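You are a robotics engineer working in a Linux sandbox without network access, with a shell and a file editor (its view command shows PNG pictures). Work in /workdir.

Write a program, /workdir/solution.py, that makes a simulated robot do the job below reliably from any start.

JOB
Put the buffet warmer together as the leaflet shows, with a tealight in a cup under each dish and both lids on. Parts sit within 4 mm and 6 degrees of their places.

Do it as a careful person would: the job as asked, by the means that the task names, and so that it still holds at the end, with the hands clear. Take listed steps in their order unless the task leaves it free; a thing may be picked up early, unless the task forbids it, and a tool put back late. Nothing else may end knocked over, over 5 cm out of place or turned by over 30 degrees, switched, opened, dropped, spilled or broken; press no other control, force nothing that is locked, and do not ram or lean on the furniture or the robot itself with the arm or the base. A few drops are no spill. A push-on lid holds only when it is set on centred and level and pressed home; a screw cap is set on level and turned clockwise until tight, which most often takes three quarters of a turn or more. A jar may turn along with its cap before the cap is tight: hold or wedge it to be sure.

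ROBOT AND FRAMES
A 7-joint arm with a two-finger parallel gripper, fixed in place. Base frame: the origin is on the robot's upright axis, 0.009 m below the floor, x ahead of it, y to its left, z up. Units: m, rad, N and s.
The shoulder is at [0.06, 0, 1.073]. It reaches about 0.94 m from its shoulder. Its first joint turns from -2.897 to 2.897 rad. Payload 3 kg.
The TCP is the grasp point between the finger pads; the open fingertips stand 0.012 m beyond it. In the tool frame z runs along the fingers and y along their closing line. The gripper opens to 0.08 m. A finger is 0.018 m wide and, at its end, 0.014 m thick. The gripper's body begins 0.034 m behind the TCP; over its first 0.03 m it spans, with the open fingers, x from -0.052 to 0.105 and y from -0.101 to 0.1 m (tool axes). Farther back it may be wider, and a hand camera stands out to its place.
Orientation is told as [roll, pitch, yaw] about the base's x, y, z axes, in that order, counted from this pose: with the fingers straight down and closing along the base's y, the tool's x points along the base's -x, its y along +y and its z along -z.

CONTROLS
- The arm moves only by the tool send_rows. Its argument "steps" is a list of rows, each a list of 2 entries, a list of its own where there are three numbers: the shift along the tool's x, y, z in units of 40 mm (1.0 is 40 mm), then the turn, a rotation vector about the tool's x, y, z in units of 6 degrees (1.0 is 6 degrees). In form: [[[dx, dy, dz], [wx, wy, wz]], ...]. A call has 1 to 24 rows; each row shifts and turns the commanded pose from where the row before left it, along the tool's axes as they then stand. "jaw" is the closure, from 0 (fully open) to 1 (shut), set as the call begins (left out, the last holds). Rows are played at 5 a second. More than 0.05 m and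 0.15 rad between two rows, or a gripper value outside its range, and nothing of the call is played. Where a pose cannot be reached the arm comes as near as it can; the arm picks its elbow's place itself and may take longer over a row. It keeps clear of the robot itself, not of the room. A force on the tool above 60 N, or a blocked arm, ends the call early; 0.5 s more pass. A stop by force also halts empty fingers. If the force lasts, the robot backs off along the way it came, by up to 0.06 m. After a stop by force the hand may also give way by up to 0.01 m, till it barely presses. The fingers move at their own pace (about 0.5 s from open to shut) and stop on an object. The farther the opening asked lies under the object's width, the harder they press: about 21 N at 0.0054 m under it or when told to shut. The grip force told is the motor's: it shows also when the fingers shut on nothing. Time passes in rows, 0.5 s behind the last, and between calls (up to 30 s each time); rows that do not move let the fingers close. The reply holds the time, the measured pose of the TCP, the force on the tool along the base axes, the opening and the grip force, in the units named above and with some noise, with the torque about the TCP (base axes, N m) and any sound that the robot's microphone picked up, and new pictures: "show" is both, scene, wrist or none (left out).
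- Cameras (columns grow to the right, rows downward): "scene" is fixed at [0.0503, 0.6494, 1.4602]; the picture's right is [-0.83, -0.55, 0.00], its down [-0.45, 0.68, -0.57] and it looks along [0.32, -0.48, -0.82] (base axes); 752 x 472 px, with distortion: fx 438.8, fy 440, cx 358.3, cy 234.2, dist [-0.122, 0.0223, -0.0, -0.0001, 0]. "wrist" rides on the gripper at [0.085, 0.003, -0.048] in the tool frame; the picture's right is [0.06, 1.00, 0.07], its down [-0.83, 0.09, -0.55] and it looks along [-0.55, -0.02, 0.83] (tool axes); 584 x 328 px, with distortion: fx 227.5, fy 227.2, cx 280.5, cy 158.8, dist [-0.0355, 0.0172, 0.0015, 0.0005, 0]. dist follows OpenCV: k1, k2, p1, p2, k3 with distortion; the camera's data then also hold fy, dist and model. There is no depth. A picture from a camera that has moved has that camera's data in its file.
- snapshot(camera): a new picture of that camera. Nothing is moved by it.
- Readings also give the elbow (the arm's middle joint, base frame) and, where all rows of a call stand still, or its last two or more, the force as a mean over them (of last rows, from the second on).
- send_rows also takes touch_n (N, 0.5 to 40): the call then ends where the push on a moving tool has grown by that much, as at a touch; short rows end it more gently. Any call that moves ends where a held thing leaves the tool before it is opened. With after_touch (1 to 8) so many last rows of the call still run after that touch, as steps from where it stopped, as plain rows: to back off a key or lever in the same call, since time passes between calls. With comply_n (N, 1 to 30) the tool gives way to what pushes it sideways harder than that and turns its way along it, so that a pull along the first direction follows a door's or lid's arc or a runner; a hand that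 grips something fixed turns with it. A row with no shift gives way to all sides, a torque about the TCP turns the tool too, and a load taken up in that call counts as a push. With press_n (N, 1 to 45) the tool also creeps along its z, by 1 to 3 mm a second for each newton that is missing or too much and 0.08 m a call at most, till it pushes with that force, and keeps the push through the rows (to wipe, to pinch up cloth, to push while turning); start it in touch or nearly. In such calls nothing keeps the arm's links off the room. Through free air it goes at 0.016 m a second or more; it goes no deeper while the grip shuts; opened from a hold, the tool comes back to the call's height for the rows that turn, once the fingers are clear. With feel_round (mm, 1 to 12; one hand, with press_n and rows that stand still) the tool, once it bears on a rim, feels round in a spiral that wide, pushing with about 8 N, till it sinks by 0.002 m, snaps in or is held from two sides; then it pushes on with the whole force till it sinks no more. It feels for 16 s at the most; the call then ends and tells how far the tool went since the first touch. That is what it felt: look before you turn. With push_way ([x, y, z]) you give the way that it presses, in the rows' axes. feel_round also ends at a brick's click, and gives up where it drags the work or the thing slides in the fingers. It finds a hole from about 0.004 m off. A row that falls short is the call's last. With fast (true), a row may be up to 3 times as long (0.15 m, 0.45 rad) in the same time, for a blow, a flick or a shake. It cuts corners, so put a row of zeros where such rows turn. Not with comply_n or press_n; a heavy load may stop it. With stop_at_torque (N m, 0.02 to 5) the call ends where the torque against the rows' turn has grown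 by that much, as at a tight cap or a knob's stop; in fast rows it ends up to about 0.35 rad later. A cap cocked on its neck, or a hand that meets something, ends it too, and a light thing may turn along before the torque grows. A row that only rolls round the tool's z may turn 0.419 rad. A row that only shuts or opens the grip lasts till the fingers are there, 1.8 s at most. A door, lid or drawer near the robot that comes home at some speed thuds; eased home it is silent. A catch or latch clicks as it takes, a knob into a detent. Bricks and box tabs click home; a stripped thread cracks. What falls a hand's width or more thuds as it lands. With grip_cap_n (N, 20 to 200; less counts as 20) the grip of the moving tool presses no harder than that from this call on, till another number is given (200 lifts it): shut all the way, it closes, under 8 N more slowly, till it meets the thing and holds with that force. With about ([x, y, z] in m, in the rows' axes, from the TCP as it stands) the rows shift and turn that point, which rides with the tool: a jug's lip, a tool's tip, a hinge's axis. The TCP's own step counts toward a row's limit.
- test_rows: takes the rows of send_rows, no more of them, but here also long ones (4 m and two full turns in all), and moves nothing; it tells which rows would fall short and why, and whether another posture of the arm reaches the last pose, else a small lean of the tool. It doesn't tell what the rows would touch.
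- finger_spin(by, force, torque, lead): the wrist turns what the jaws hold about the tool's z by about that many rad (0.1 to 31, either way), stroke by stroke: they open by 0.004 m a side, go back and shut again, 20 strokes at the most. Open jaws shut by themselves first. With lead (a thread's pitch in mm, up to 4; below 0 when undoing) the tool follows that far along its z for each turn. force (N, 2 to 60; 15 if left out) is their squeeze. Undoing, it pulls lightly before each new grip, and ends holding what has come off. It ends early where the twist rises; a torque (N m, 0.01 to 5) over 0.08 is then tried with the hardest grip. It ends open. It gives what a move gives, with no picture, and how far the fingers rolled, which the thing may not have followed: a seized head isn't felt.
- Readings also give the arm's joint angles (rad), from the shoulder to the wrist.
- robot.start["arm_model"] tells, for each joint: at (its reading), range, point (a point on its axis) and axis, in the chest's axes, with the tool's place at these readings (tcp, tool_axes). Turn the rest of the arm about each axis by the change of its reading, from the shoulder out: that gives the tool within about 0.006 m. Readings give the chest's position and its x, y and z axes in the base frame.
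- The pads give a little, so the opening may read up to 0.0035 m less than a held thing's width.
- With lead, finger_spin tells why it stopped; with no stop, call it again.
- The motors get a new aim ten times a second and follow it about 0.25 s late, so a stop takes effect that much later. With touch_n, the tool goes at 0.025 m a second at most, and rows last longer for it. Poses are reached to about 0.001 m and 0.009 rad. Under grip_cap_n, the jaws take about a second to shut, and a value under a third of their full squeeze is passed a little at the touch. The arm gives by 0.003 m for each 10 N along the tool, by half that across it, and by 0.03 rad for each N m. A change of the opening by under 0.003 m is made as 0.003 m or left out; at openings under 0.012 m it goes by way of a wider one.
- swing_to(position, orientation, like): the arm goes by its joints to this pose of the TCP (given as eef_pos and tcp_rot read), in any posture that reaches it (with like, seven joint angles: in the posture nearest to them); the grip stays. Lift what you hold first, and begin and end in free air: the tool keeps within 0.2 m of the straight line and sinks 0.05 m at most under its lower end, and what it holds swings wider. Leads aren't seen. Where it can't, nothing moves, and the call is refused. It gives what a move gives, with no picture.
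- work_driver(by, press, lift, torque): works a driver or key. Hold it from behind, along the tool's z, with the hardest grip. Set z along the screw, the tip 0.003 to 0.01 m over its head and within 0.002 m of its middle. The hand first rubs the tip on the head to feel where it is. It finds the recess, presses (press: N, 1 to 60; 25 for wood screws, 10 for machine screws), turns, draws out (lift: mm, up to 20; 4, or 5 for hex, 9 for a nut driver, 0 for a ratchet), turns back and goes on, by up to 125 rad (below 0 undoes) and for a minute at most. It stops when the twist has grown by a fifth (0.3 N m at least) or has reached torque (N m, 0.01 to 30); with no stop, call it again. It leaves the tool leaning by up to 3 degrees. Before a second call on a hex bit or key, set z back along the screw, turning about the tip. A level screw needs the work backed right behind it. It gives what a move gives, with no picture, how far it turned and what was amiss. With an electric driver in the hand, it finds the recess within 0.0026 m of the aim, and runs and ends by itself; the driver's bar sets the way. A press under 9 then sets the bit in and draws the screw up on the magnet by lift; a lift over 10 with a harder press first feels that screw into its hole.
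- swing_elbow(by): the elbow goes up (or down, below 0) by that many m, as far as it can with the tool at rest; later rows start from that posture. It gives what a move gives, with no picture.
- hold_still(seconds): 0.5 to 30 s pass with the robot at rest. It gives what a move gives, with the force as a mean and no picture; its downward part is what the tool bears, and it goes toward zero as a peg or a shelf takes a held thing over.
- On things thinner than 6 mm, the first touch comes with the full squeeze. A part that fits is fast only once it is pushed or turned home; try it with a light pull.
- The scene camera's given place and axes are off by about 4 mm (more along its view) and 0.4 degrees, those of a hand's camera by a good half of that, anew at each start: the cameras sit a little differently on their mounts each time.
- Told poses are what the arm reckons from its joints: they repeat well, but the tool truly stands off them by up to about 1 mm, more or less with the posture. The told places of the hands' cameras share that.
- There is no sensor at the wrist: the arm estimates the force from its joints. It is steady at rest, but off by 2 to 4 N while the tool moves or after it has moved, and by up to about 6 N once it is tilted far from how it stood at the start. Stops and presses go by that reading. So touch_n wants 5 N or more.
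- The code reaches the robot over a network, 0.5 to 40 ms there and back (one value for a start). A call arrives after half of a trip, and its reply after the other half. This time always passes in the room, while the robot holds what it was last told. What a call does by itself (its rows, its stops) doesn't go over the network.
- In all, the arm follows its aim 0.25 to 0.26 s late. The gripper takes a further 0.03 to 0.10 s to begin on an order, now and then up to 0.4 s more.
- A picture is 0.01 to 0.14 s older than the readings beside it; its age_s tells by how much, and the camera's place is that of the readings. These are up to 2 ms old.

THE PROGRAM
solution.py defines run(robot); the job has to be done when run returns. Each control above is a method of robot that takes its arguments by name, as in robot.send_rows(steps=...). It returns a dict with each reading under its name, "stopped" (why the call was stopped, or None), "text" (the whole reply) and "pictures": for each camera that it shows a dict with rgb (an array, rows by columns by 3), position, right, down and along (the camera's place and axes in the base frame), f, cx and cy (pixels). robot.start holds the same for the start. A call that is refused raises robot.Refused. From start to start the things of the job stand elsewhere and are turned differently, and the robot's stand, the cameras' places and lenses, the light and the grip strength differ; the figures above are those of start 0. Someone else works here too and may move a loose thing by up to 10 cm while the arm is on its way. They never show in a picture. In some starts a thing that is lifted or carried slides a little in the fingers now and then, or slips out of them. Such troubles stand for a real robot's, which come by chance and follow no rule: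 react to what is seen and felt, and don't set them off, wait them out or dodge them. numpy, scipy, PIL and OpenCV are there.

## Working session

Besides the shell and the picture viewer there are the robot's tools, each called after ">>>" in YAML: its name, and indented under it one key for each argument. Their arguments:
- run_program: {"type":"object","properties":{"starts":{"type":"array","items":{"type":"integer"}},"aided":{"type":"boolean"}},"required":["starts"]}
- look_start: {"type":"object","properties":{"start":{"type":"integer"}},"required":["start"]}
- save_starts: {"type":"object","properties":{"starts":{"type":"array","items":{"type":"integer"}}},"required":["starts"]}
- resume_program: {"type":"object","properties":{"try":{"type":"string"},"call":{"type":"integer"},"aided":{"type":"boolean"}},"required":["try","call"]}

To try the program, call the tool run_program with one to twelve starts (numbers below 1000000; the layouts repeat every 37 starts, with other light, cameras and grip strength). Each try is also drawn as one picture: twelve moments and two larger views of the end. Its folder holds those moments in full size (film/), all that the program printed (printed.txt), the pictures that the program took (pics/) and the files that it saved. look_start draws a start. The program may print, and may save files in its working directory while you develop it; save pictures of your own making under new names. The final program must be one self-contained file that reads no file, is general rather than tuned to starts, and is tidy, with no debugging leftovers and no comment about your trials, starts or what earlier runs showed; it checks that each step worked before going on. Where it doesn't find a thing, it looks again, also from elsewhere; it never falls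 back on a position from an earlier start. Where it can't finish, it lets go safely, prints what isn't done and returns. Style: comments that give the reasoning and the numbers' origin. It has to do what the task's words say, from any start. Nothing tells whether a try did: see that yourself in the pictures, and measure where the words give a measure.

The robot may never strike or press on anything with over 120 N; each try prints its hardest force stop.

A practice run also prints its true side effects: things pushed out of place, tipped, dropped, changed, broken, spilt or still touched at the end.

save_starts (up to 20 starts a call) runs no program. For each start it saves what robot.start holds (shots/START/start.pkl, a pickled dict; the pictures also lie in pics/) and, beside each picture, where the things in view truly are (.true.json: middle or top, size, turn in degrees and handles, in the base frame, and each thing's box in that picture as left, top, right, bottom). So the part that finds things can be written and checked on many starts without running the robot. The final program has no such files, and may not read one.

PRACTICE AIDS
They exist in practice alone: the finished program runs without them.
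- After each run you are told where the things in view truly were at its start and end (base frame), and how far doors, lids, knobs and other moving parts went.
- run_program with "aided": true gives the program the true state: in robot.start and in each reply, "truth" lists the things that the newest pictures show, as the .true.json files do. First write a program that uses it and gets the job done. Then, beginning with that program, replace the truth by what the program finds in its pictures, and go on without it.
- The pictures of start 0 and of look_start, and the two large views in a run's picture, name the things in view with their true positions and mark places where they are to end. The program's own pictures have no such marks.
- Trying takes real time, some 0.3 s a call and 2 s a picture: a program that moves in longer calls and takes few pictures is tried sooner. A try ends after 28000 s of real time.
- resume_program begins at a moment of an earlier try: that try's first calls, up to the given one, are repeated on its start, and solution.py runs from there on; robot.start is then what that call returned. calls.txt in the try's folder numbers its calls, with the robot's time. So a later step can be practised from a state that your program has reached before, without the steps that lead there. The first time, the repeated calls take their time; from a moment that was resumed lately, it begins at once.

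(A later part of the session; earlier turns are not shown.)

```bash
cd /workdir/dev; ls; wc -l src/*.py; cat build.sh; cat src/00_head.py src/10_shapes.py
```

```text
build.sh
crops.py
dims.py
ev.py
explib.py
hist.py
lib.py
mkresume.py
montage.py
ref.pkl
show.py
slides.py
src
sub.py
t1.py
t10.py
t10b.py
t11.py
t2.py
t3.py
t4.py
t5.py
t6.py
t7.py
t8.py
t9.py
v1.py
v2.py
v3.py
vis.py
x_common.py
x_hold.py
x_log.py
x_man.py
x_survey.py
   96 src/00_head.py
  291 src/10_shapes.py
  224 src/20_vision.py
   88 src/30_search.py
  166 src/40_arm.py
  270 src/50_plan.py
  271 src/60_scene.py
  310 src/70_job.py
 1716 total
#!/bin/bash
# usage: build.sh [extra files]
cd /workdir/dev; cat src/*.py "$@" > ../solution.py; python3 -m py_compile ../solution.py && wc -l ../solution.py
"""Put the buffet warmer together in the order that its leaflet shows.

The base stays where it stands. Onto it go the two burner cups, the tealights,
the side panels, the top frame, the dishes and the lids.

The fits leave about a millimetre of play, so every part is located by fitting a
model of its edges to pictures of the hand camera, whose mounting is calibrated
on the base first. A part is looked at again just before it is gripped, in the
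hand just before it is set down, and once more after it has been let go.
"""
from collections import namedtuple
from functools import cached_property
from itertools import product

import cv2
import numpy as np
from scipy import ndimage
from scipy.spatial import ConvexHull, cKDTree
from scipy.spatial.transform import Rotation

MM = 0.001
X, Y, Z = np.eye(3)


# ---------------------------------------------------------------- geometry

def unit(v):
    v = np.asarray(v, float)
    return v / (np.linalg.norm(v, axis=-1, keepdims=True) + 1e-12)


def norm(v):
    return np.linalg.norm(v, axis=-1)


def turn(rotvec):
    return cv2.Rodrigues(np.array(rotvec, float))[0]


def rotvec(matrix):
    return Rotation.from_matrix(matrix).as_rotvec()


def wrap(angle, period=2 * np.pi):
    return (angle + period / 2) % period - period / 2


def bearing(v):
    return float(np.arctan2(v[1], v[0]))


def heading(angle):
    return np.array([np.cos(angle), np.sin(angle), 0.0])


class Pose:
    """A rigid placement: `pose @ pose` chains, `pose @ points` maps points."""

    def __init__(self, p=(0, 0, 0), R=np.eye(3)):
        self.p = np.array(p, float)
        self.R = np.array(R, float)

    def __matmul__(self, other):
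        if isinstance(other, Pose):
            R = self.R @ other.R
            # One Newton step toward a true rotation keeps rounding errors from building up.
            return Pose(self.p + self.R @ other.p, 1.5 * R - 0.5 * R @ R.T @ R)
        return np.asarray(other, float) @ self.R.T + self.p

    def inv(self):
        return Pose(-self.p @ self.R, self.R.T)

    def shifted(self, by):
        return Pose(self.p + by, self.R)

    def turned(self, by, about=None):
        about = self.p if about is None else about
        R = turn(by)
        return Pose(about + R @ (self.p - about), R @ self.R)

    def at_height(self, z):
        return Pose((*self.p[:2], z), self.R)

    @property
    def yaw(self):
        return bearing(self.R[:, 0])

    @property
    def tilt(self):
        return float(np.arccos(np.clip(self.R[2, 2], -1, 1)))


def upright(p, yaw=0.0):
    return Pose(p, turn(yaw * Z))


# ------------------------------------------------------------------- parts
BASE_HALF = [134.5, 67.6, 7.6, 1.5]
RING = [57, 25.8, 29.1, 12.4]
CHANNEL = [122, 5.8, 65, 26.2]
MOUTH = [3.1, 61.1]
FRAME_HALF = [140, 70, 2]
OPENING = [57, 45.3, 53.8]
SLOT = [122, 34, 2.7, 12.5]
HANDLE = [136.2, 3.3, 19.4, 28.5]
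PANEL = [59.85, 1.5, 97.5, 2]
TAB = [34, 10.8, 108.4, 3.4]
FLANGE = [54.1, 62.6, 22, 49.2]
BOWL = [44.9, 53.4, 13]
BOWL_FOOT = [37.7, 45.5, 7]
LID = [52.15, 60.6, 20.2, 8.5]
SKIRT = [43, 51.5, 12]
KNOB = [11.5, 19, 32.2, 1.2]
CUP = [24, 21, 15.2, 23.9]
LIGHT = [18.75, 23.4]
BOARD_HALF = [85, 125, 8]
LEAFLET = [210, 136, 264]


def rounded(half_x, half_y, radius=0.0, at=(0, 0), facets=6):
    """Counter-clockwise outline of a rectangle with rounded corners, or a circle."""
    points = []
    for k, (sx, sy) in enumerate(((1, 1), (-1, 1), (-1, -1), (1, -1))):
        for a in (k + np.linspace(0, 1, facets + 1)) * np.pi / 2:
            points.append((sx * (half_x - radius) + radius * np.cos(a),
                           sy * (half_y - radius) + radius * np.sin(a)))
    points = np.array(points) + at
    return points[norm(points - np.roll(points, 1, 0)) > 1e-6]


def circle(radius, at=(0, 0), facets=8):
    """The corners lie a little outside, so that the facets' middles are on the circle."""
    radius = radius / np.cos(np.pi / 4 / facets)
    return rounded(radius, radius, radius, at, facets)


def at_height(outline, z):
    return np.column_stack([outline, np.full(len(outline), float(z))])


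def lattice(xs, ys, zs):
    return np.stack(np.meshgrid(xs, ys, zs), -1).reshape(-1, 3) * MM


# An edge shows whenever its first face does, only as a silhouette, or only in a close-up.
PLAIN, SILHOUETTE, CLOSE_UP = range(3)


class Shape:
    """A part's visible edges, its convex solids (what it hides) and its skin (what can be hit).

    An edge sample holds its place, its direction, the normals of the two faces that meet
    there, and `shade`: +1 or -1 where the first face is known to be lighter or darker than
    what lies beyond the edge. Its `kind` tells when it can be seen.
    """

    def __init__(self, name, period):
        self.name = name
        self.period = period        # the part looks the same after this turn; 0 if it is round
        self.edges = np.zeros((0, 14))
        self.planes = np.zeros((0, 4))
        self.first_plane = []
        self.skin = np.zeros((0, 3))
        self.dark = np.zeros((0, 3))    # points on its black paint

    def line(self, a, b, face, side, shade=0, kind=PLAIN, pitch=5.0):
        a, b = np.asarray(a, float), np.asarray(b, float)
        count = max(1, int(round(norm(b - a) / pitch)))
        points = a + (np.arange(count)[:, None] + 0.5) / count * (b - a)
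        rest = np.r_[unit(b - a), face, side, shade, kind]
        self.edges = np.vstack([self.edges, np.hstack([points * MM, np.tile(rest, (count, 1))])])
        self.skin = np.vstack([self.skin, points * MM])

    def loop(self, corners, face=Z, hole=False, **style):
        for a, b in zip(corners, np.roll(corners, -1, 0)):
            side = unit(np.cross(b - a, face))
            self.line(a, b, face, -side if hole else side, **style)

    def wall(self, rings, shade=0):
        """The silhouettes of a body that runs through these outlines, from its foot up."""
        rings = np.array(rings)
        ahead = np.roll(rings, -1, 1)
        faces = unit(np.cross((ahead - rings)[:-1], np.diff(rings, axis=0)))
        axis = unit(rings[-1].mean(0) - rings[0].mean(0))
        caps = np.tile(axis, (1, rings.shape[1], 1))
        bands = np.concatenate([-caps, faces, caps])
        for i in range(len(rings)):
            for j in range(rings.shape[1]):
                self.line(rings[i, j], ahead[i, j], bands[i + 1, j], bands[i, j], shade, SILHOUETTE)
                if i:
                    self.line(rings[i - 1, j], rings[i, j], faces[i - 1, j], faces[i - 1, j - 1],
                              shade, SILHOUETTE)

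    def solid(self, *rings):
        planes = ConvexHull(np.vstack(rings) * MM).equations
        self.first_plane.append(len(self.planes))
        self.planes = np.vstack([self.planes, np.unique(planes.round(6), axis=0)])

    def prism(self, outline, foot, top):
        rings = [at_height(outline, foot), at_height(outline, top)]
        self.solid(*rings)
        return rings


def base_shape():
    shape = Shape("base", np.pi)
    shape.wall(shape.prism(rounded(*BASE_HALF[:2]), BASE_HALF[3], BASE_HALF[2]))
    for end in (-1, 1):
        at = (end * RING[0], 0)
        shape.loop(at_height(circle(RING[1], at), RING[3]), hole=True, shade=1)
        shape.loop(at_height(circle(RING[2], at), RING[3]), shade=1)
        at = (end * CHANNEL[0], 0)
        _, top = shape.prism(rounded(*CHANNEL[1:3], at=at), BASE_HALF[2], CHANNEL[3])
        shape.loop(top)
        shape.loop(at_height(rounded(*MOUTH, at=at), CHANNEL[3]), hole=True, shade=1)
    shape.dark = lattice((-105, -57, 0, 57, 105), (-50, 0, 50), BASE_HALF[2])
    return shape


def frame_shape():
    shape = Shape("frame", np.pi)
    hx, hy, top = FRAME_HALF
    shape.loop(at_height(rounded(hx, hy), top))
    shape.prism(rounded(OPENING[0] - OPENING[1], hy), 0, top)
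    inner = OPENING[0] + OPENING[1]
    for end in (-1, 1):
        shape.loop(at_height(rounded(*OPENING[1:], at=(end * OPENING[0], 0)), top), hole=True)
        shape.prism(rounded((hx - inner) / 2, hy, at=(end * (hx + inner) / 2, 0)), 0, top)
        shape.prism(rounded(hx, (hy - OPENING[2]) / 2, at=(0, end * (hy + OPENING[2]) / 2)), 0, top)
        for side in (-1, 1):
            slot = rounded(*SLOT[2:], at=(end * SLOT[0], side * SLOT[1]))
            shape.loop(at_height(slot, top), hole=True)
        shape.wall(shape.prism(rounded(*HANDLE[1:3], at=(end * HANDLE[0], 0)), top, HANDLE[3]), -1)
    shape.dark = lattice((-HANDLE[0], HANDLE[0]), (-12, 0, 12), HANDLE[3] * 0.6)
    return shape


def panel_shape():
    shape = Shape("panel", np.pi)
    half, thick, top, cut = PANEL
    mid, tab, tip, bevel = TAB

    def faces(outline):
        return [np.array([(x, y, z) for x, z in outline], float) for y in (thick, -thick)]

    def tab_at(x):
        return [(x + tab, top), (x + tab, tip - bevel), (x + tab - bevel, tip),
                (x - tab + bevel, tip), (x - tab, tip - bevel), (x - tab, top)]

    body = [(-half, top), (-half, cut), (cut - half, 0), (half - cut, 0), (half, cut), (half, top)]
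    front, back = faces(body + tab_at(mid) + tab_at(-mid))
    shape.wall([front, back], -1)
    shape.edges = shape.edges[shape.edges[:, 2] > 0]    # its foot is lost in its own shadow
    # A held panel is seen edge-on, and only the creases across its edge tell if it has slid.
    sides = unit(np.cross(np.roll(front, -1, 0) - front, -Y))
    for k, corner in enumerate(front):
        shape.line(corner * (1, 0.7, 1), corner * (1, -0.7, 1), sides[k], sides[k - 1], 0, CLOSE_UP, 0.7)
    for outline in (body, tab_at(mid), tab_at(-mid)):
        shape.solid(*faces(outline))
    shape.skin = np.vstack([shape.skin, lattice(np.linspace(-half, half, 13), 0, np.linspace(0, top, 11))])
    shape.dark = np.vstack([lattice((-52, -26, 0, 26, 52), 0, (30, 62, 90)), lattice((-mid, mid), 0, top + 5)])
    return shape


def dish_shape():
    shape = Shape("dish", np.pi)
    top = FLANGE[3]
    shape.loop(shape.prism(rounded(*FLANGE[:3]), top - 1, top)[1])
    foot, mouth = at_height(rounded(*BOWL_FOOT), 0), at_height(rounded(*BOWL), top)
    shape.loop(mouth, hole=True)
    shape.solid(foot, mouth)
    shape.loop(foot[::-1], face=-Z, kind=SILHOUETTE)
    return shape


def lid_shape():
    shape = Shape("lid", np.pi)
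    shape.loop(shape.prism(rounded(*LID[:3]), LID[3] - 1, LID[3])[1])
    radius, foot, top, bevel = KNOB
    rings = [at_height(circle(r, facets=5), z) for r, z in
             ((radius - bevel, foot), (radius, foot + bevel), (radius, top - bevel), (radius - bevel, top))]
    shape.wall(rings, -1)
    shape.solid(*rings)
    shape.skin = np.vstack([shape.skin, at_height(rounded(*SKIRT), 0) * MM])
    shape.dark = lattice((-5, 5), (-5, 5), top - 3)
    return shape


def cup_shape():
    shape = Shape("cup", 0)
    foot, rim = at_height(circle(CUP[3]), 0), at_height(circle(CUP[0]), CUP[2])
    shape.solid(foot, rim)
    shape.wall([foot, rim])
    shape.loop(rim)
    shape.loop(at_height(circle(CUP[1]), CUP[2]), hole=True)
    return shape


def tealight_shape():
    shape = Shape("tealight", 0)
    foot, top = shape.prism(circle(LIGHT[0]), 0, LIGHT[1])
    shape.wall([foot, top])
    shape.loop(top, shade=1)
    return shape


def board_shape():
    shape = Shape("board", np.pi)
    foot, top = shape.prism(rounded(*BOARD_HALF[:2]), 0, BOARD_HALF[2])
    shape.loop(top)
    shape.skin = np.vstack([shape.skin, foot * MM])
    return shape


def holders_shape():
    """The two slotted blocks that a panel comes in, in that panel's frame. They are only obstacles."""
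    shape = Shape("holders", np.pi)
    shape.skin = lattice(np.r_[-48:-20:6, 24:50:6], (-8, 0, 8), (8, 16))
    return shape


def leaflet_shape():
    """A sheet that leans back on its stand. The hand's camera sees its lower edge and the sides."""
    shape = Shape("leaflet", 2 * np.pi)
    half, back, top = LEAFLET
    up, face = np.array([0, back, top]), unit((0, -top, back))
    shape.line(-half * X, half * X, Z, -Y)
    for side in (-X, X):
        shape.line(half * side, half * side + up / 2, face, side, shade=1)
    shape.solid([half * side + s * up + d * Y for side in (-X, X) for s in (0, 1) for d in (0, 1)])
    shape.skin = np.array([x * X + s * up for x in np.linspace(-half, half, 29) for s in np.linspace(0, 1, 21)]) * MM
    return shape


def finger_shape():
    """In tool axes, from the pad's face. It only ever hides things."""
    shape = Shape("finger", 0)
    _, root = shape.prism(rounded(9, 7, at=(0, 7)), 12, -4)
    shape.solid(root, at_height(rounded(10, 12, at=(0, 24)), -34))
    return shape


def all_shapes():
    return {s.name: s for s in (base_shape(), frame_shape(), panel_shape(), dish_shape(),
                                lid_shape(), cup_shape(), tealight_shape(), board_shape(),
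                                holders_shape(), leaflet_shape(), finger_shape())}


SHAPES = all_shapes()


class Part:
    """One thing in the room: its shape, its size relative to that shape and its pose."""

    def __init__(self, name, pose, scale=1.0):
        self.name = name
        self.shape = SHAPES[name]
        self.pose = pose
        self.scale = scale
        self.seat = None        # where it has been seen to sit in the warmer

    def at(self, *local_mm):
        return self.pose @ (np.array(local_mm) * MM * self.scale)

    def moved_to(self, pose):
        return Part(self.name, pose, self.scale)

    def middle(self):
        return self.at(0, 0, self.shape.skin[:, 2].max() / 2 / MM)

    def skin(self):
        return self.pose @ (self.shape.skin * self.scale)

    def blocks(self, starts, ends, margin):
        """Which of these stretches of sight pass through the part, grown by the margin?"""
        into = self.pose.inv()
        normals, offsets = self.shape.planes[:, :3], self.shape.planes[:, 3] * self.scale - margin
        outside = (into @ starts) @ normals.T + offsets
        rate = ((ends - starts) @ into.R.T) @ normals.T
        rate[np.abs(rate) < 1e-9] = 1e-9
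        cross = -outside / rate
        enter = np.maximum.reduceat(np.where(rate < 0, cross, 0), self.shape.first_plane, axis=1)
        leave = np.minimum.reduceat(np.where(rate > 0, cross, 1), self.shape.first_plane, axis=1)
        return (np.minimum(leave, 1) > np.maximum(enter, 0)).any(1)
```

```bash
cd /workdir/dev; cat src/20_vision.py
```

```text
# ------------------------------------------------------------------ seeing

# Lightness and two colour differences. The steel frame is often as light as the table,
# so colour counts for more than it would in plain RGB.
OPPONENT = np.array([[0.33, 0.34, 0.33], [1.0, -1.0, 0.0], [0.3, 0.3, -0.6]], np.float32)


class Mount:
    """How a camera truly sits against its told pose, in the camera's own axes."""

    def __init__(self, doubt_m, doubt_rad):
        self.error = np.zeros(6)
        self.doubt = np.repeat([doubt_m, doubt_rad], 3)


class View:
    """A picture with its camera. `hiders` are what rode with the hand when it was taken."""

    def __init__(self, picture, mount, hiders=()):
        self.rgb = np.asarray(picture["rgb"], np.uint8)
        self.image = cv2.GaussianBlur(self.rgb.astype(np.float32) @ OPPONENT.T, (0, 0), 0.6)
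        axes = np.column_stack([picture["right"], picture["down"], picture["along"]])
        self.told = Pose(picture["position"], Rotation.from_matrix(axes).as_matrix())
        self.focal = np.array([picture["f"], picture.get("fy", picture["f"])])
        self.centre = np.array([picture["cx"], picture["cy"]])
        self.dist = np.array(picture.get("dist", np.zeros(5)), float)
        self.size = np.array(self.rgb.shape[1::-1])
        self.mount = mount
        self.hiders = list(hiders)

    @property
    def pose(self):
        return self.told @ Pose(self.mount.error[:3], turn(self.mount.error[3:]))

    def project(self, points):
        """Pixels of these points; far outside the picture for what the lens cannot see."""
        local = self.pose.inv() @ points
        depth = np.maximum(local[..., 2], 1e-4)
        x, y = local[..., 0] / depth, local[..., 1] / depth
        r2 = x * x + y * y
        k1, k2, p1, p2, k3 = self.dist
        gain = 1 + r2 * (k1 + r2 * (k2 + r2 * k3))
        bent = np.stack([x * gain + 2 * p1 * x * y + p2 * (r2 + 2 * x * x),
                         y * gain + 2 * p2 * x * y + p1 * (r2 + 2 * y * y)], -1)
        # Well beyond the picture's corners the distortion formula folds back.
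        bent[r2 > 1.5 * np.sum((self.size / 2 / self.focal) ** 2)] = -9
        return bent * self.focal + self.centre

    def inside(self, pixels, border=2):
        return ((pixels >= border) & (pixels <= self.size - 1 - border)).all(-1)

    def sample(self, pixels, image=None, mode=cv2.INTER_LINEAR):
        image = self.image if image is None else image
        return cv2.remap(image, pixels.astype(np.float32), None, mode, borderMode=cv2.BORDER_REPLICATE)

    @cached_property
    def cues(self):
        """For each pixel: the edge through it (a complex number at twice its angle) and darkness."""
        slope = (cv2.Sobel(self.image, -1, 1, 0) + 1j * cv2.Sobel(self.image, -1, 0, 1)) / 4
        light = self.image[..., 0]
        edge = np.sum(slope ** 2, -1) / (light + 30) ** 2
        # Faint and strong edges count alike, down to twice the grain's slope of about 0.015.
        edge /= cv2.GaussianBlur(np.abs(edge), (0, 0), 1.5) + 0.03 ** 2
        dark = np.clip(2 - 2.5 * self.rgb.max(-1) / np.percentile(self.rgb.max(-1), 70), -0.5, 0.5)
        return cv2.GaussianBlur(np.dstack([edge.real, edge.imag, dark]).astype(np.float32), (0, 0), 1.1)


class Sighting:
    """The edge samples of one part that one view shows, and the edges found beside them."""

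    def __init__(self, part, view, others):
        self.part, self.view = part, view
        edges, R, eye = part.shape.edges, part.pose.R, view.pose.p
        points = part.pose @ (edges[:, :3] * part.scale)
        face, side = edges[:, 6:9] @ R.T, edges[:, 9:12] @ R.T
        face_seen = np.sum(face * (eye - points), 1) > 0
        side_seen = np.sum(side * (eye - points), 1) > 0
        close_up = (face_seen | side_seen) & (norm(part.middle() - eye) < 0.145)
        keep = np.choose(edges[:, 13].astype(int), (face_seen, face_seen != side_seen, close_up))
        keep = np.flatnonzero(keep & view.inside(view.project(points), 4))
        keep = keep[~part.blocks(points[keep], eye, -0.2 * MM)]
        for other in list(others) + view.hiders:
            if other is not part and len(keep):
                keep = keep[~other.blocks(points[keep], eye, 1.5 * MM)]
        self.index = keep
        self.shade = edges[keep, 12].copy()
        # Beyond a silhouette lies the way of both normals; beyond a crease, that of the side.
        self.outward = edges[keep, 9:12] + edges[keep, 6:9] * (face_seen != side_seen)[keep, None]
        rays = unit(points[keep] - eye)
        self.on_dark = np.zeros(len(keep), bool)
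        for other in others:
            if other is not part and other.name in ("panel", "base") and len(keep):
                self.on_dark |= other.blocks(points[keep], points[keep] + 0.4 * rays, 1.5 * MM)
        self.on_dark &= self.shade < 0
        self.shade[self.on_dark] = 0

    def points(self):
        return self.part.pose @ (self.part.shape.edges[self.index, :3] * self.part.scale)

    def match(self, reach):
        """Look up to `reach` pixels to each side of every sample for the edge that it stands for."""
        view, points, R = self.view, self.points(), self.part.pose.R
        pixels = view.project(points)
        along = view.project(points + 1e-4 * self.part.shape.edges[self.index, 3:6] @ R.T) - pixels
        # An edge that points at the camera is crowded into few pixels and counts for less.
        self.worth = np.clip(norm(along) * 50 / 4, 0.05, 1)
        along = unit(along)
        # The true edges are rounded, so from close by they may lie 0.6 mm off the model's.
        self.slack = np.maximum(0.9, 0.6 * MM * view.focal[0] / norm(points - view.pose.p))
        across = along[:, ::-1] * (1, -1)
        outward = view.project(points + 1e-4 * self.outward @ R.T) - pixels
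        across *= np.where(np.sum(across * outward, 1) < 0, -1, 1)[:, None]
        steps = np.arange(-reach - 1, reach + 1.01, 0.5)
        line = pixels[:, None] + steps[:, None] * across[:, None]
        profile = sum(view.sample(line + k * along[:, None], mode=cv2.INTER_CUBIC) for k in (-1.3, 0, 1.3)) / 3
        slope = profile[:, 2:] - profile[:, :-2]
        strength = norm(slope) / (profile[..., 0].mean(1, keepdims=True) + 30)
        strength[slope[..., 0] * self.shade[:, None] > 0] = 0
        left, mid, right = strength[:, :-2], strength[:, 1:-1], strength[:, 2:]
        steps = steps[2:-2]
        merit = np.sqrt(np.minimum(mid, 0.1)) * np.exp(-0.5 * (steps / (0.8 * reach)) ** 2)
        merit[(mid < left) | (mid <= right)] = 0
        best = np.arange(len(mid)), merit.argmax(1)
        a, b, c = left[best], mid[best], right[best]
        self.miss = steps[best[1]] + 0.25 * np.clip((c - a) / (2 * b - a - c + 1e-9), -1, 1)
        self.strength = np.where(merit[best] > 0, b, 0)
        self.across = across
        self.found = pixels + self.miss[:, None] * across
        # Grain makes slopes of about 0.01 a pixel; true edges reach 0.03 and more.
        self.sure = np.clip((self.strength - 0.008) / 0.022, 0, 1)

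    def residuals(self):
        """Pixels by which each sample misses its edge, and their change with its place."""
        points = self.points()
        pixels = self.view.project(points[:, None] + 1e-5 * np.vstack([np.zeros(3), np.eye(3)]))
        miss = np.sum((pixels - self.found[:, None]) * self.across[:, None], -1)
        return points, miss[:, 0], (miss[:, 1:] - miss[:, :1]) / 1e-5


def sight(parts, views, others):
    found = [Sighting(part, view, others) for part in parts for view in views]
    return [s for s in found if len(s.index) >= 6]


def fit(parts, views, others, doubt, reaches=(5, 4, 3, 2, 1.5), about=None, calibrate=False):
    """Move the parts so that their edges lie on those in the views (Gauss-Newton).

    `doubt` holds how far each of the six coordinates may be off at the outset: shift and turn
    in base axes, or in the frame `about`. With `calibrate`, the parts' common size and the
    camera's mounting are fitted along with them.
    """
    count, mount = 6 * len(parts), views[0].mount
    stiffness = np.r_[np.resize(doubt, count), 0.05, mount.doubt] ** -2.0
    drift = np.r_[np.zeros(count + 1), mount.error]
    size = count + 7 if calibrate else count
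    for k, reach in enumerate(reaches):
        if k % 2 == 0:
            sightings = sight(parts, views, others)
        for s in sightings:
            s.match(reach)
        for _ in range(2):
            normal, pull = np.diag(stiffness), stiffness * drift
            for s in sightings:
                points, miss, slope = s.residuals()
                pivot, eye = about or Pose(s.part.pose.p), s.view.pose
                arm = points - pivot.p
                jacobian = np.hstack([slope @ pivot.R, np.cross(arm, slope) @ pivot.R,
                                      np.sum(slope * arm, 1, keepdims=True),
                                      -slope @ eye.R, -np.cross(points - eye.p, slope) @ eye.R])
                # Edges are found to about half a pixel; strays fade out by the square.
                weight = s.sure * s.worth / (1 + (miss / (0.2 * reach ** 1.7 + 0.3)) ** 2) ** 2 / 0.5 ** 2
                where = np.r_[6 * parts.index(s.part) + np.arange(6), count + np.arange(7)]
                normal[np.ix_(where, where)] += jacobian.T @ (jacobian * weight[:, None])
                pull[where] += jacobian.T @ (weight * miss)
            step = -np.linalg.solve(normal[:size, :size], pull[:size])
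            drift[:size] += step
            for part, move in zip(parts, step[:count].reshape(-1, 6)):
                pivot = about or Pose(part.pose.p)
                part.pose = part.pose.turned(pivot.R @ move[3:], pivot.p).shifted(pivot.R @ move[:3])
                part.scale *= 1 + (step[count] if calibrate else 0)
            mount.error = drift[count + 1:].copy()


def support(part, views, others):
    """The share of the part's visible edges that the views confirm; None if too few are in sight.

    Dark, light and plain edges count alike, so that a dish cannot pass for a lid without a knob.
    """
    hits, total = np.zeros((2, 3))
    for s in sight([part], views, others):
        s.match(2.5)
        worth = s.worth * np.where(s.on_dark, 0.3, 1)
        group = part.shape.edges[s.index, 12].astype(int) + 1
        hits += np.bincount(group, worth * s.sure * np.clip(1.5 - np.abs(s.miss) / s.slack, 0, 1), 3)
        total += np.bincount(group, worth, 3)
    if total.sum() < 12:
        return None
    return float(np.average(hits / (total + 1), weights=np.minimum(total, 20)))


def locate(part, views, others, doubt, about=None, sinks=()):
    """The best fit of a part near its pose, and the share of its edges that bears it out.

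    Rims have two edges a few millimetres apart, and a fit may take one for the other. So unless
    it is plainly right it is begun anew from either side, and has to do clearly better there.
    It is also begun from each of the `sinks` lower down.
    """
    about = about or part.pose
    # Starts that move no edge by a millimetre, 50 mm from the pivot, would end the same.
    nudges = 0.75 * np.diag(doubt)[doubt * np.repeat([1, 0.05], 3) > MM]
    best, pose = 0.0, part.pose
    starts = [about @ Pose(nudge[:3], turn(nudge[3:])) @ about.inv() @ part.pose for nudge in (*nudges, *-nudges)]
    for start in [part.pose] + starts + [part.pose.shifted(-sink * Z) for sink in sinks]:
        trial = part.moved_to(start)
        fit([trial], views, others, doubt, about=about)
        share = support(trial, views, others)
        if share is None and start is part.pose and not len(sinks):
            return part.pose, None
        if (share or 0) > best + 0.04:
            best, pose = share, trial.pose
        if best > 0.85:
            break
    return pose, best
```

```bash
cd /workdir/dev; cat src/30_search.py src/40_arm.py
```

```text
# --------------------------------------------------------------- searching

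class Volume:
    """What several views say about the space over a rectangle, in level layers of square cells.

    An edge that truly lies in a layer falls on the same cells from every view and adds up;
    edges at other heights are smeared out.
    """

    def __init__(self, views, middle, half, cell=3 * MM):
        self.views, self.middle, self.cell = views, middle, cell
        xs, ys = (np.arange(-h, h, cell) for h in half)
        self.grid = middle @ np.dstack([*np.meshgrid(xs, ys), np.zeros((len(ys), len(xs)))])
        self.layers = {}

    def layer(self, k):
        if k not in self.layers:
            total, seen = 0, 0
            for view in self.views:
                pixels = view.project(self.grid + k * self.cell * Z).astype(np.float32)
                cues = view.sample(pixels, view.cues)
                edge = cues[..., 0] + 1j * cues[..., 1]
                # A slope s in the picture is the slope a*s + b*conj(s) in the layer.
                by_y, by_x = np.gradient(pixels[..., 0] + 1j * pixels[..., 1])
                a, b = by_x.conj() + 1j * by_y.conj(), by_x + 1j * by_y
                level = a * a * edge + 2 * a * b * np.abs(edge) + b * b * edge.conj()
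                level *= np.abs(edge) / (np.abs(level) + 1e-9)
                inside = view.inside(pixels)
                total += np.stack([level.real, level.imag, cues[..., 2]]) * inside
                seen += inside.astype(np.float32)
            self.layers[k] = total / (seen + 0.5)
        return self.layers[k]

    def template(self, shape, scale, R):
        """Cells (counted from under the part's middle), cues and weights that a part turned by R shows."""
        R = self.middle.R.T @ R
        edges, skin = shape.edges[shape.edges[:, 13] != CLOSE_UP], shape.skin @ R.T * scale
        foot = np.r_[skin[:, :2].mean(0), skin[:, 2].min()]
        upper = (np.abs(edges[:, 3:6] @ R[2]) < 0.6) & ((edges[:, 6:9] + edges[:, 9:12]) @ R[2] > 0.3)
        edges = edges[upper][::max(1, upper.sum() // 48)]
        along = edges[:, 3:6] @ (R[0] + 1j * R[1])
        weight = -along ** 2 / np.abs(along) ** 2 / len(edges)
        for cue, points, weights in ((0, edges[:, :3], weight.real), (1, edges[:, :3], weight.imag),
                                     (2, shape.dark, np.full(len(shape.dark), 0.4 / max(1, len(shape.dark))))):
            for cell, w in zip(np.rint((points @ R.T * scale - foot) / self.cell).astype(int), weights):
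                if abs(w) * len(edges) > 0.2:
                    yield cell, cue, w

    def candidates(self, name, scale, turns, heights, count):
        """The best places for a part whose lowest point is at one of these heights over the middle."""
        shape, (rows, columns) = SHAPES[name], self.grid.shape[:2]
        best = np.full((rows, columns), -1, np.float32)
        choice = np.zeros((rows, columns, 2), int)
        for t, R in enumerate(turns):
            terms = [(dz, cue, w, np.s_[max(0, -dy):rows - max(0, dy), max(0, -dx):columns - max(0, dx)],
                      np.s_[max(0, dy):rows - max(0, -dy), max(0, dx):columns - max(0, -dx)])
                     for (dx, dy, dz), cue, w in self.template(shape, scale, R)]
            for k in np.unique(np.rint(np.array(heights) / self.cell).astype(int)):
                score = np.zeros_like(best)
                for dz, cue, w, to, source in terms:
                    cv2.scaleAdd(self.layer(k + dz)[cue][source], w, score[to], score[to])
                choice[score > best] = t, k
                np.maximum(best, score, out=best)
        peaks = np.argwhere(best == ndimage.maximum_filter(best, 7))
        found = []
        for row, column in peaks[np.argsort(-best[tuple(peaks.T)])[:count]]:
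            t, k = choice[row, column]
            skin = shape.skin @ turns[t].T * scale
            foot = np.r_[skin[:, :2].mean(0), skin[:, 2].min()]
            pose = Pose(self.grid[row, column] + k * self.cell * Z - foot, turns[t])
            found.append((best[row, column], Part(name, pose, scale)))
        return found


def stances(name, lean=0.0, lying=False, cell=3 * MM):
    """Turns of a part that leans by this angle from standing, or from `lying` on its face.

    They are so closely spaced that one of them has the outline right to about a cell.
    """
    shape = SHAPES[name]
    rest = turn(lying * np.pi / 2 * X)
    outline = (shape.skin @ rest.T)[:, :2]
    step = 1.5 * cell / norm(outline - outline.mean(0)).max()
    yaws = np.arange(0, 2 * np.pi if lying else shape.period, step) if shape.period else [0]
    # From above, a wrong lean shows only half as much as a wrong yaw.
    ways = 1 + int(2 * np.pi * np.sin(lean) / max(step, 0.12))
    return [turn(lean * heading(2 * np.pi * k / ways)) @ turn(yaw * Z) @ rest for k in range(ways) for yaw in yaws]

# --------------------------------------------------------------------- arm

DOWN = np.diag([-1.0, 1.0, -1.0])       # the tool's axes at roll, pitch and yaw 0
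ROW_SHIFT, ROW_TURN, ROWS_PER_CALL = 0.04, np.radians(6), 24
STILL = [[0, 0, 0], [0, 0, 0]]
FULL_OPENING = 0.08


class Setback(Exception):
    """A step did not go as planned; it may be tried again."""


def hand_pose(p, yaw, lean=0.0, roll=0.0):
    """The hand with its camera looking along `yaw`; `lean` points the fingers that way too."""
    return Pose(p, turn(yaw * Z) @ turn(roll * X) @ turn(-lean * Y) @ DOWN)


def split_turn(R):
    """The yaw of an upright hand and the shortest tilt from it to R, in that hand's axes."""
    axis = np.cross(-Z, R[:, 2])
    tilt = unit(axis) * np.arctan2(norm(axis), -R[2, 2])
    plumb = turn(-tilt) @ R
    return bearing(-plumb[:, 0]), tilt @ plumb


def shortfall(room, least, ample):
    """A cost for having less room than is ample; infinite below the least."""
    return np.inf if room < least else max(0.0, (ample - room) / (ample - least)) ** 2


class Arm:
    """Moves the tool along straight lines and keeps the latest readings."""

    def __init__(self, robot):
        self.robot = robot
        model = robot.start["arm_model"]
        point, axis = np.array(model["point"]), unit(model["axis"])
        self.limits = np.array(model["range"])
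        self.shoulder = point[1] + robot.start["chest position"]
        upper, fore, hand = point[3] - point[1], point[5] - point[3], model["tcp"] - point[5]
        self.links = norm(upper), norm(fore)
        self.cranks = np.arccos(unit(upper) @ axis[2]), np.arccos(unit(fore) @ axis[4])
        self.wrist = hand @ axis[6], norm(np.cross(hand, axis[6]))
        self.load_width = 0.0   # the opening on what is held
        self.take(robot.start)
        self.camera = self.pose.inv() @ robot.start["pictures"]["wrist"]["position"]

    def take(self, reply):
        self.reply = reply
        self.pose = Pose(reply["eef_pos"], Rotation.from_euler("xyz", reply["tcp_rot"]).as_matrix() @ DOWN)
        self.force = np.array(reply["contact_force"], float)
        self.opening = reply["gripper_width"]
        self.joints = np.array(reply["joint angles"], float)

    def posture(self, pose):
        """Joint angles for a pose, with the elbow straight up, and how much reach is left."""
        (upper, fore), z = self.links, pose.R[:, 2]
        forearm = unit((pose.p - self.shoulder) * (1, 1, 0))
        # The wrist is cranked toward the forearm, whose direction in turn depends on the wrist.
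        for _ in range(8):
            crank = unit(forearm - z * (forearm @ z))
            wrist = pose.p - self.wrist[0] * z - self.wrist[1] * crank - self.shoulder
            span, out = norm(wrist), heading(bearing(wrist))
            bend = np.arccos(np.clip((span ** 2 - upper ** 2 - fore ** 2) / (2 * upper * fore), -1, 1))
            q2 = (np.arccos(wrist[2] / span) - self.cranks[0]
                  - np.arctan2(fore * np.sin(bend), upper + fore * np.cos(bend)))
            q4 = bend + sum(self.cranks)
            forearm = out * np.sin(q2 + q4) + Z * np.cos(q2 + q4)
        hinge, level = unit(np.cross(forearm, z)), np.cross(Z, out)
        q5 = np.arctan2(np.cross(level, hinge) @ forearm, level @ hinge)
        q7 = np.arctan2(np.cross(hinge, pose.R[:, 1]) @ z, hinge @ pose.R[:, 1])
        middle = self.limits[6].mean()
        q = np.array([bearing(wrist), q2, 0, q4, q5, np.arccos(forearm @ z), middle + wrap(q7 - middle)])
        return q, upper + fore - span

    def strain(self, pose):
        """A cost for poses near the arm's limits; infinite for those beyond them."""
        q, spare = self.posture(pose)
        to_stop = np.minimum(q - self.limits[:, 0], self.limits[:, 1] - q).min()
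        # Joints 5 and 7 line up where joint 6 is 0; near there the wrist may flip over.
        return (shortfall(spare, 2 * MM, 14 * MM) + shortfall(to_stop, 0.08, 0.3)
                + shortfall(q[5], 0.15, 0.35) + shortfall(1.5 - abs(q[4]), 0, 0.6))

    def spin(self, pose):
        """The hand's yaw, counted so that the last joint need not pass its stop."""
        middle = bearing(pose.p - self.shoulder) - self.limits[6].mean()
        return middle + wrap(split_turn(pose.R)[0] - middle)

    def between(self, a, b, stride=0.04, twist=0.12):
        """Poses from a (left out) to b, at most a stride and a twist apart."""
        yaws = self.spin(a), self.spin(b)
        tilts = split_turn(a.R)[1], split_turn(b.R)[1]
        swing = np.hypot(yaws[1] - yaws[0], norm(tilts[1] - tilts[0]))
        count = int(np.ceil(max(norm(b.p - a.p) / stride, swing / twist, 1e-6)))
        return [Pose(a.p + s * (b.p - a.p),
                     turn((yaws[0] + s * (yaws[1] - yaws[0])) * Z) @ DOWN
                     @ turn(tilts[0] + s * (tilts[1] - tilts[0])))
                for s in np.arange(1, count + 1) / count]

    def play(self, poses, rest=1, show=None, **options):
        """Run through these poses, one a row. Returns why the arm stopped early, or None."""
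        rows = []
        for a, b in zip([self.pose] + poses, poses):
            step = a.inv() @ b
            rows.append([(step.p / ROW_SHIFT).tolist(), (rotvec(step.R) / ROW_TURN).tolist()])
        rows += [STILL] * rest
        while rows:
            steps, rows = rows[:ROWS_PER_CALL], rows[ROWS_PER_CALL:]
            if show and not rows:
                options["show"] = show
            self.take(self.robot.send_rows(steps=steps, **options))
            if self.reply["stopped"]:
                break
        return self.reply["stopped"]

    def move(self, *goals, stride=0.04, twist=0.12, **options):
        poses = []
        for a, b in zip((self.pose,) + goals, goals):
            poses += self.between(a, b, stride, twist)
        return self.play(poses, **options)

    def has_lost_load(self):
        # A panel that has slid to the very tips still reads two thirds of its width.
        return self.load_width > 0 and self.opening < 0.45 * self.load_width

    def check_hold(self):
        if self.has_lost_load():
            raise Setback("the part slipped out of the fingers")

    def go(self, goal, **options):
        """A move through free air: it has to arrive, and with its load."""
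        if norm(goal.p - self.pose.p) > 2 * MM or norm(rotvec(goal.R @ self.pose.R.T)) > 0.02:
            stopped = self.move(goal, **options)
            self.check_hold()
            # At full stretch the arm may fall a little short without having met anything.
            if norm(goal.p - self.pose.p) > (6 * MM if stopped else 20 * MM):
                raise Setback("the hand met something" if stopped else "the hand's aim is out of reach")

    def settle(self, goal, point):
        """Bring a point that rides with the hand to within 0.4 mm of where the goal puts it.

        The joints stick until their aim is about 1 mm or 0.009 rad ahead, so the error is fed
        back a few times, and turns below that are made up for by shifting.
        """
        local = goal.inv() @ point
        for _ in range(5):
            error = point - self.pose @ local
            askew = norm(rotvec(goal.R @ self.pose.R.T)) > 0.008
            if not askew and norm(error * (1, 1, 0.5)) < 0.4 * MM:
                break
            if self.move(goal if askew else self.pose.shifted(error), stride=0.01):
                break

    def unwind(self):
        """Swing back to the usual posture if the wrist has flipped over."""
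        usual = self.posture(self.pose)[0]
        if self.strain(self.pose) < np.inf and norm((self.joints - usual)[4:]) > 1.8:
            angles = Rotation.from_matrix(self.pose.R @ DOWN).as_euler("xyz")
            self.take(self.robot.swing_to(position=self.pose.p.tolist(), orientation=angles.tolist(),
                                          like=usual.tolist()))

    def grip(self, opening, rest=3, **options):
        self.play([], rest, jaw=float(np.clip(1 - opening / FULL_OPENING, 0, 1)), **options)
```

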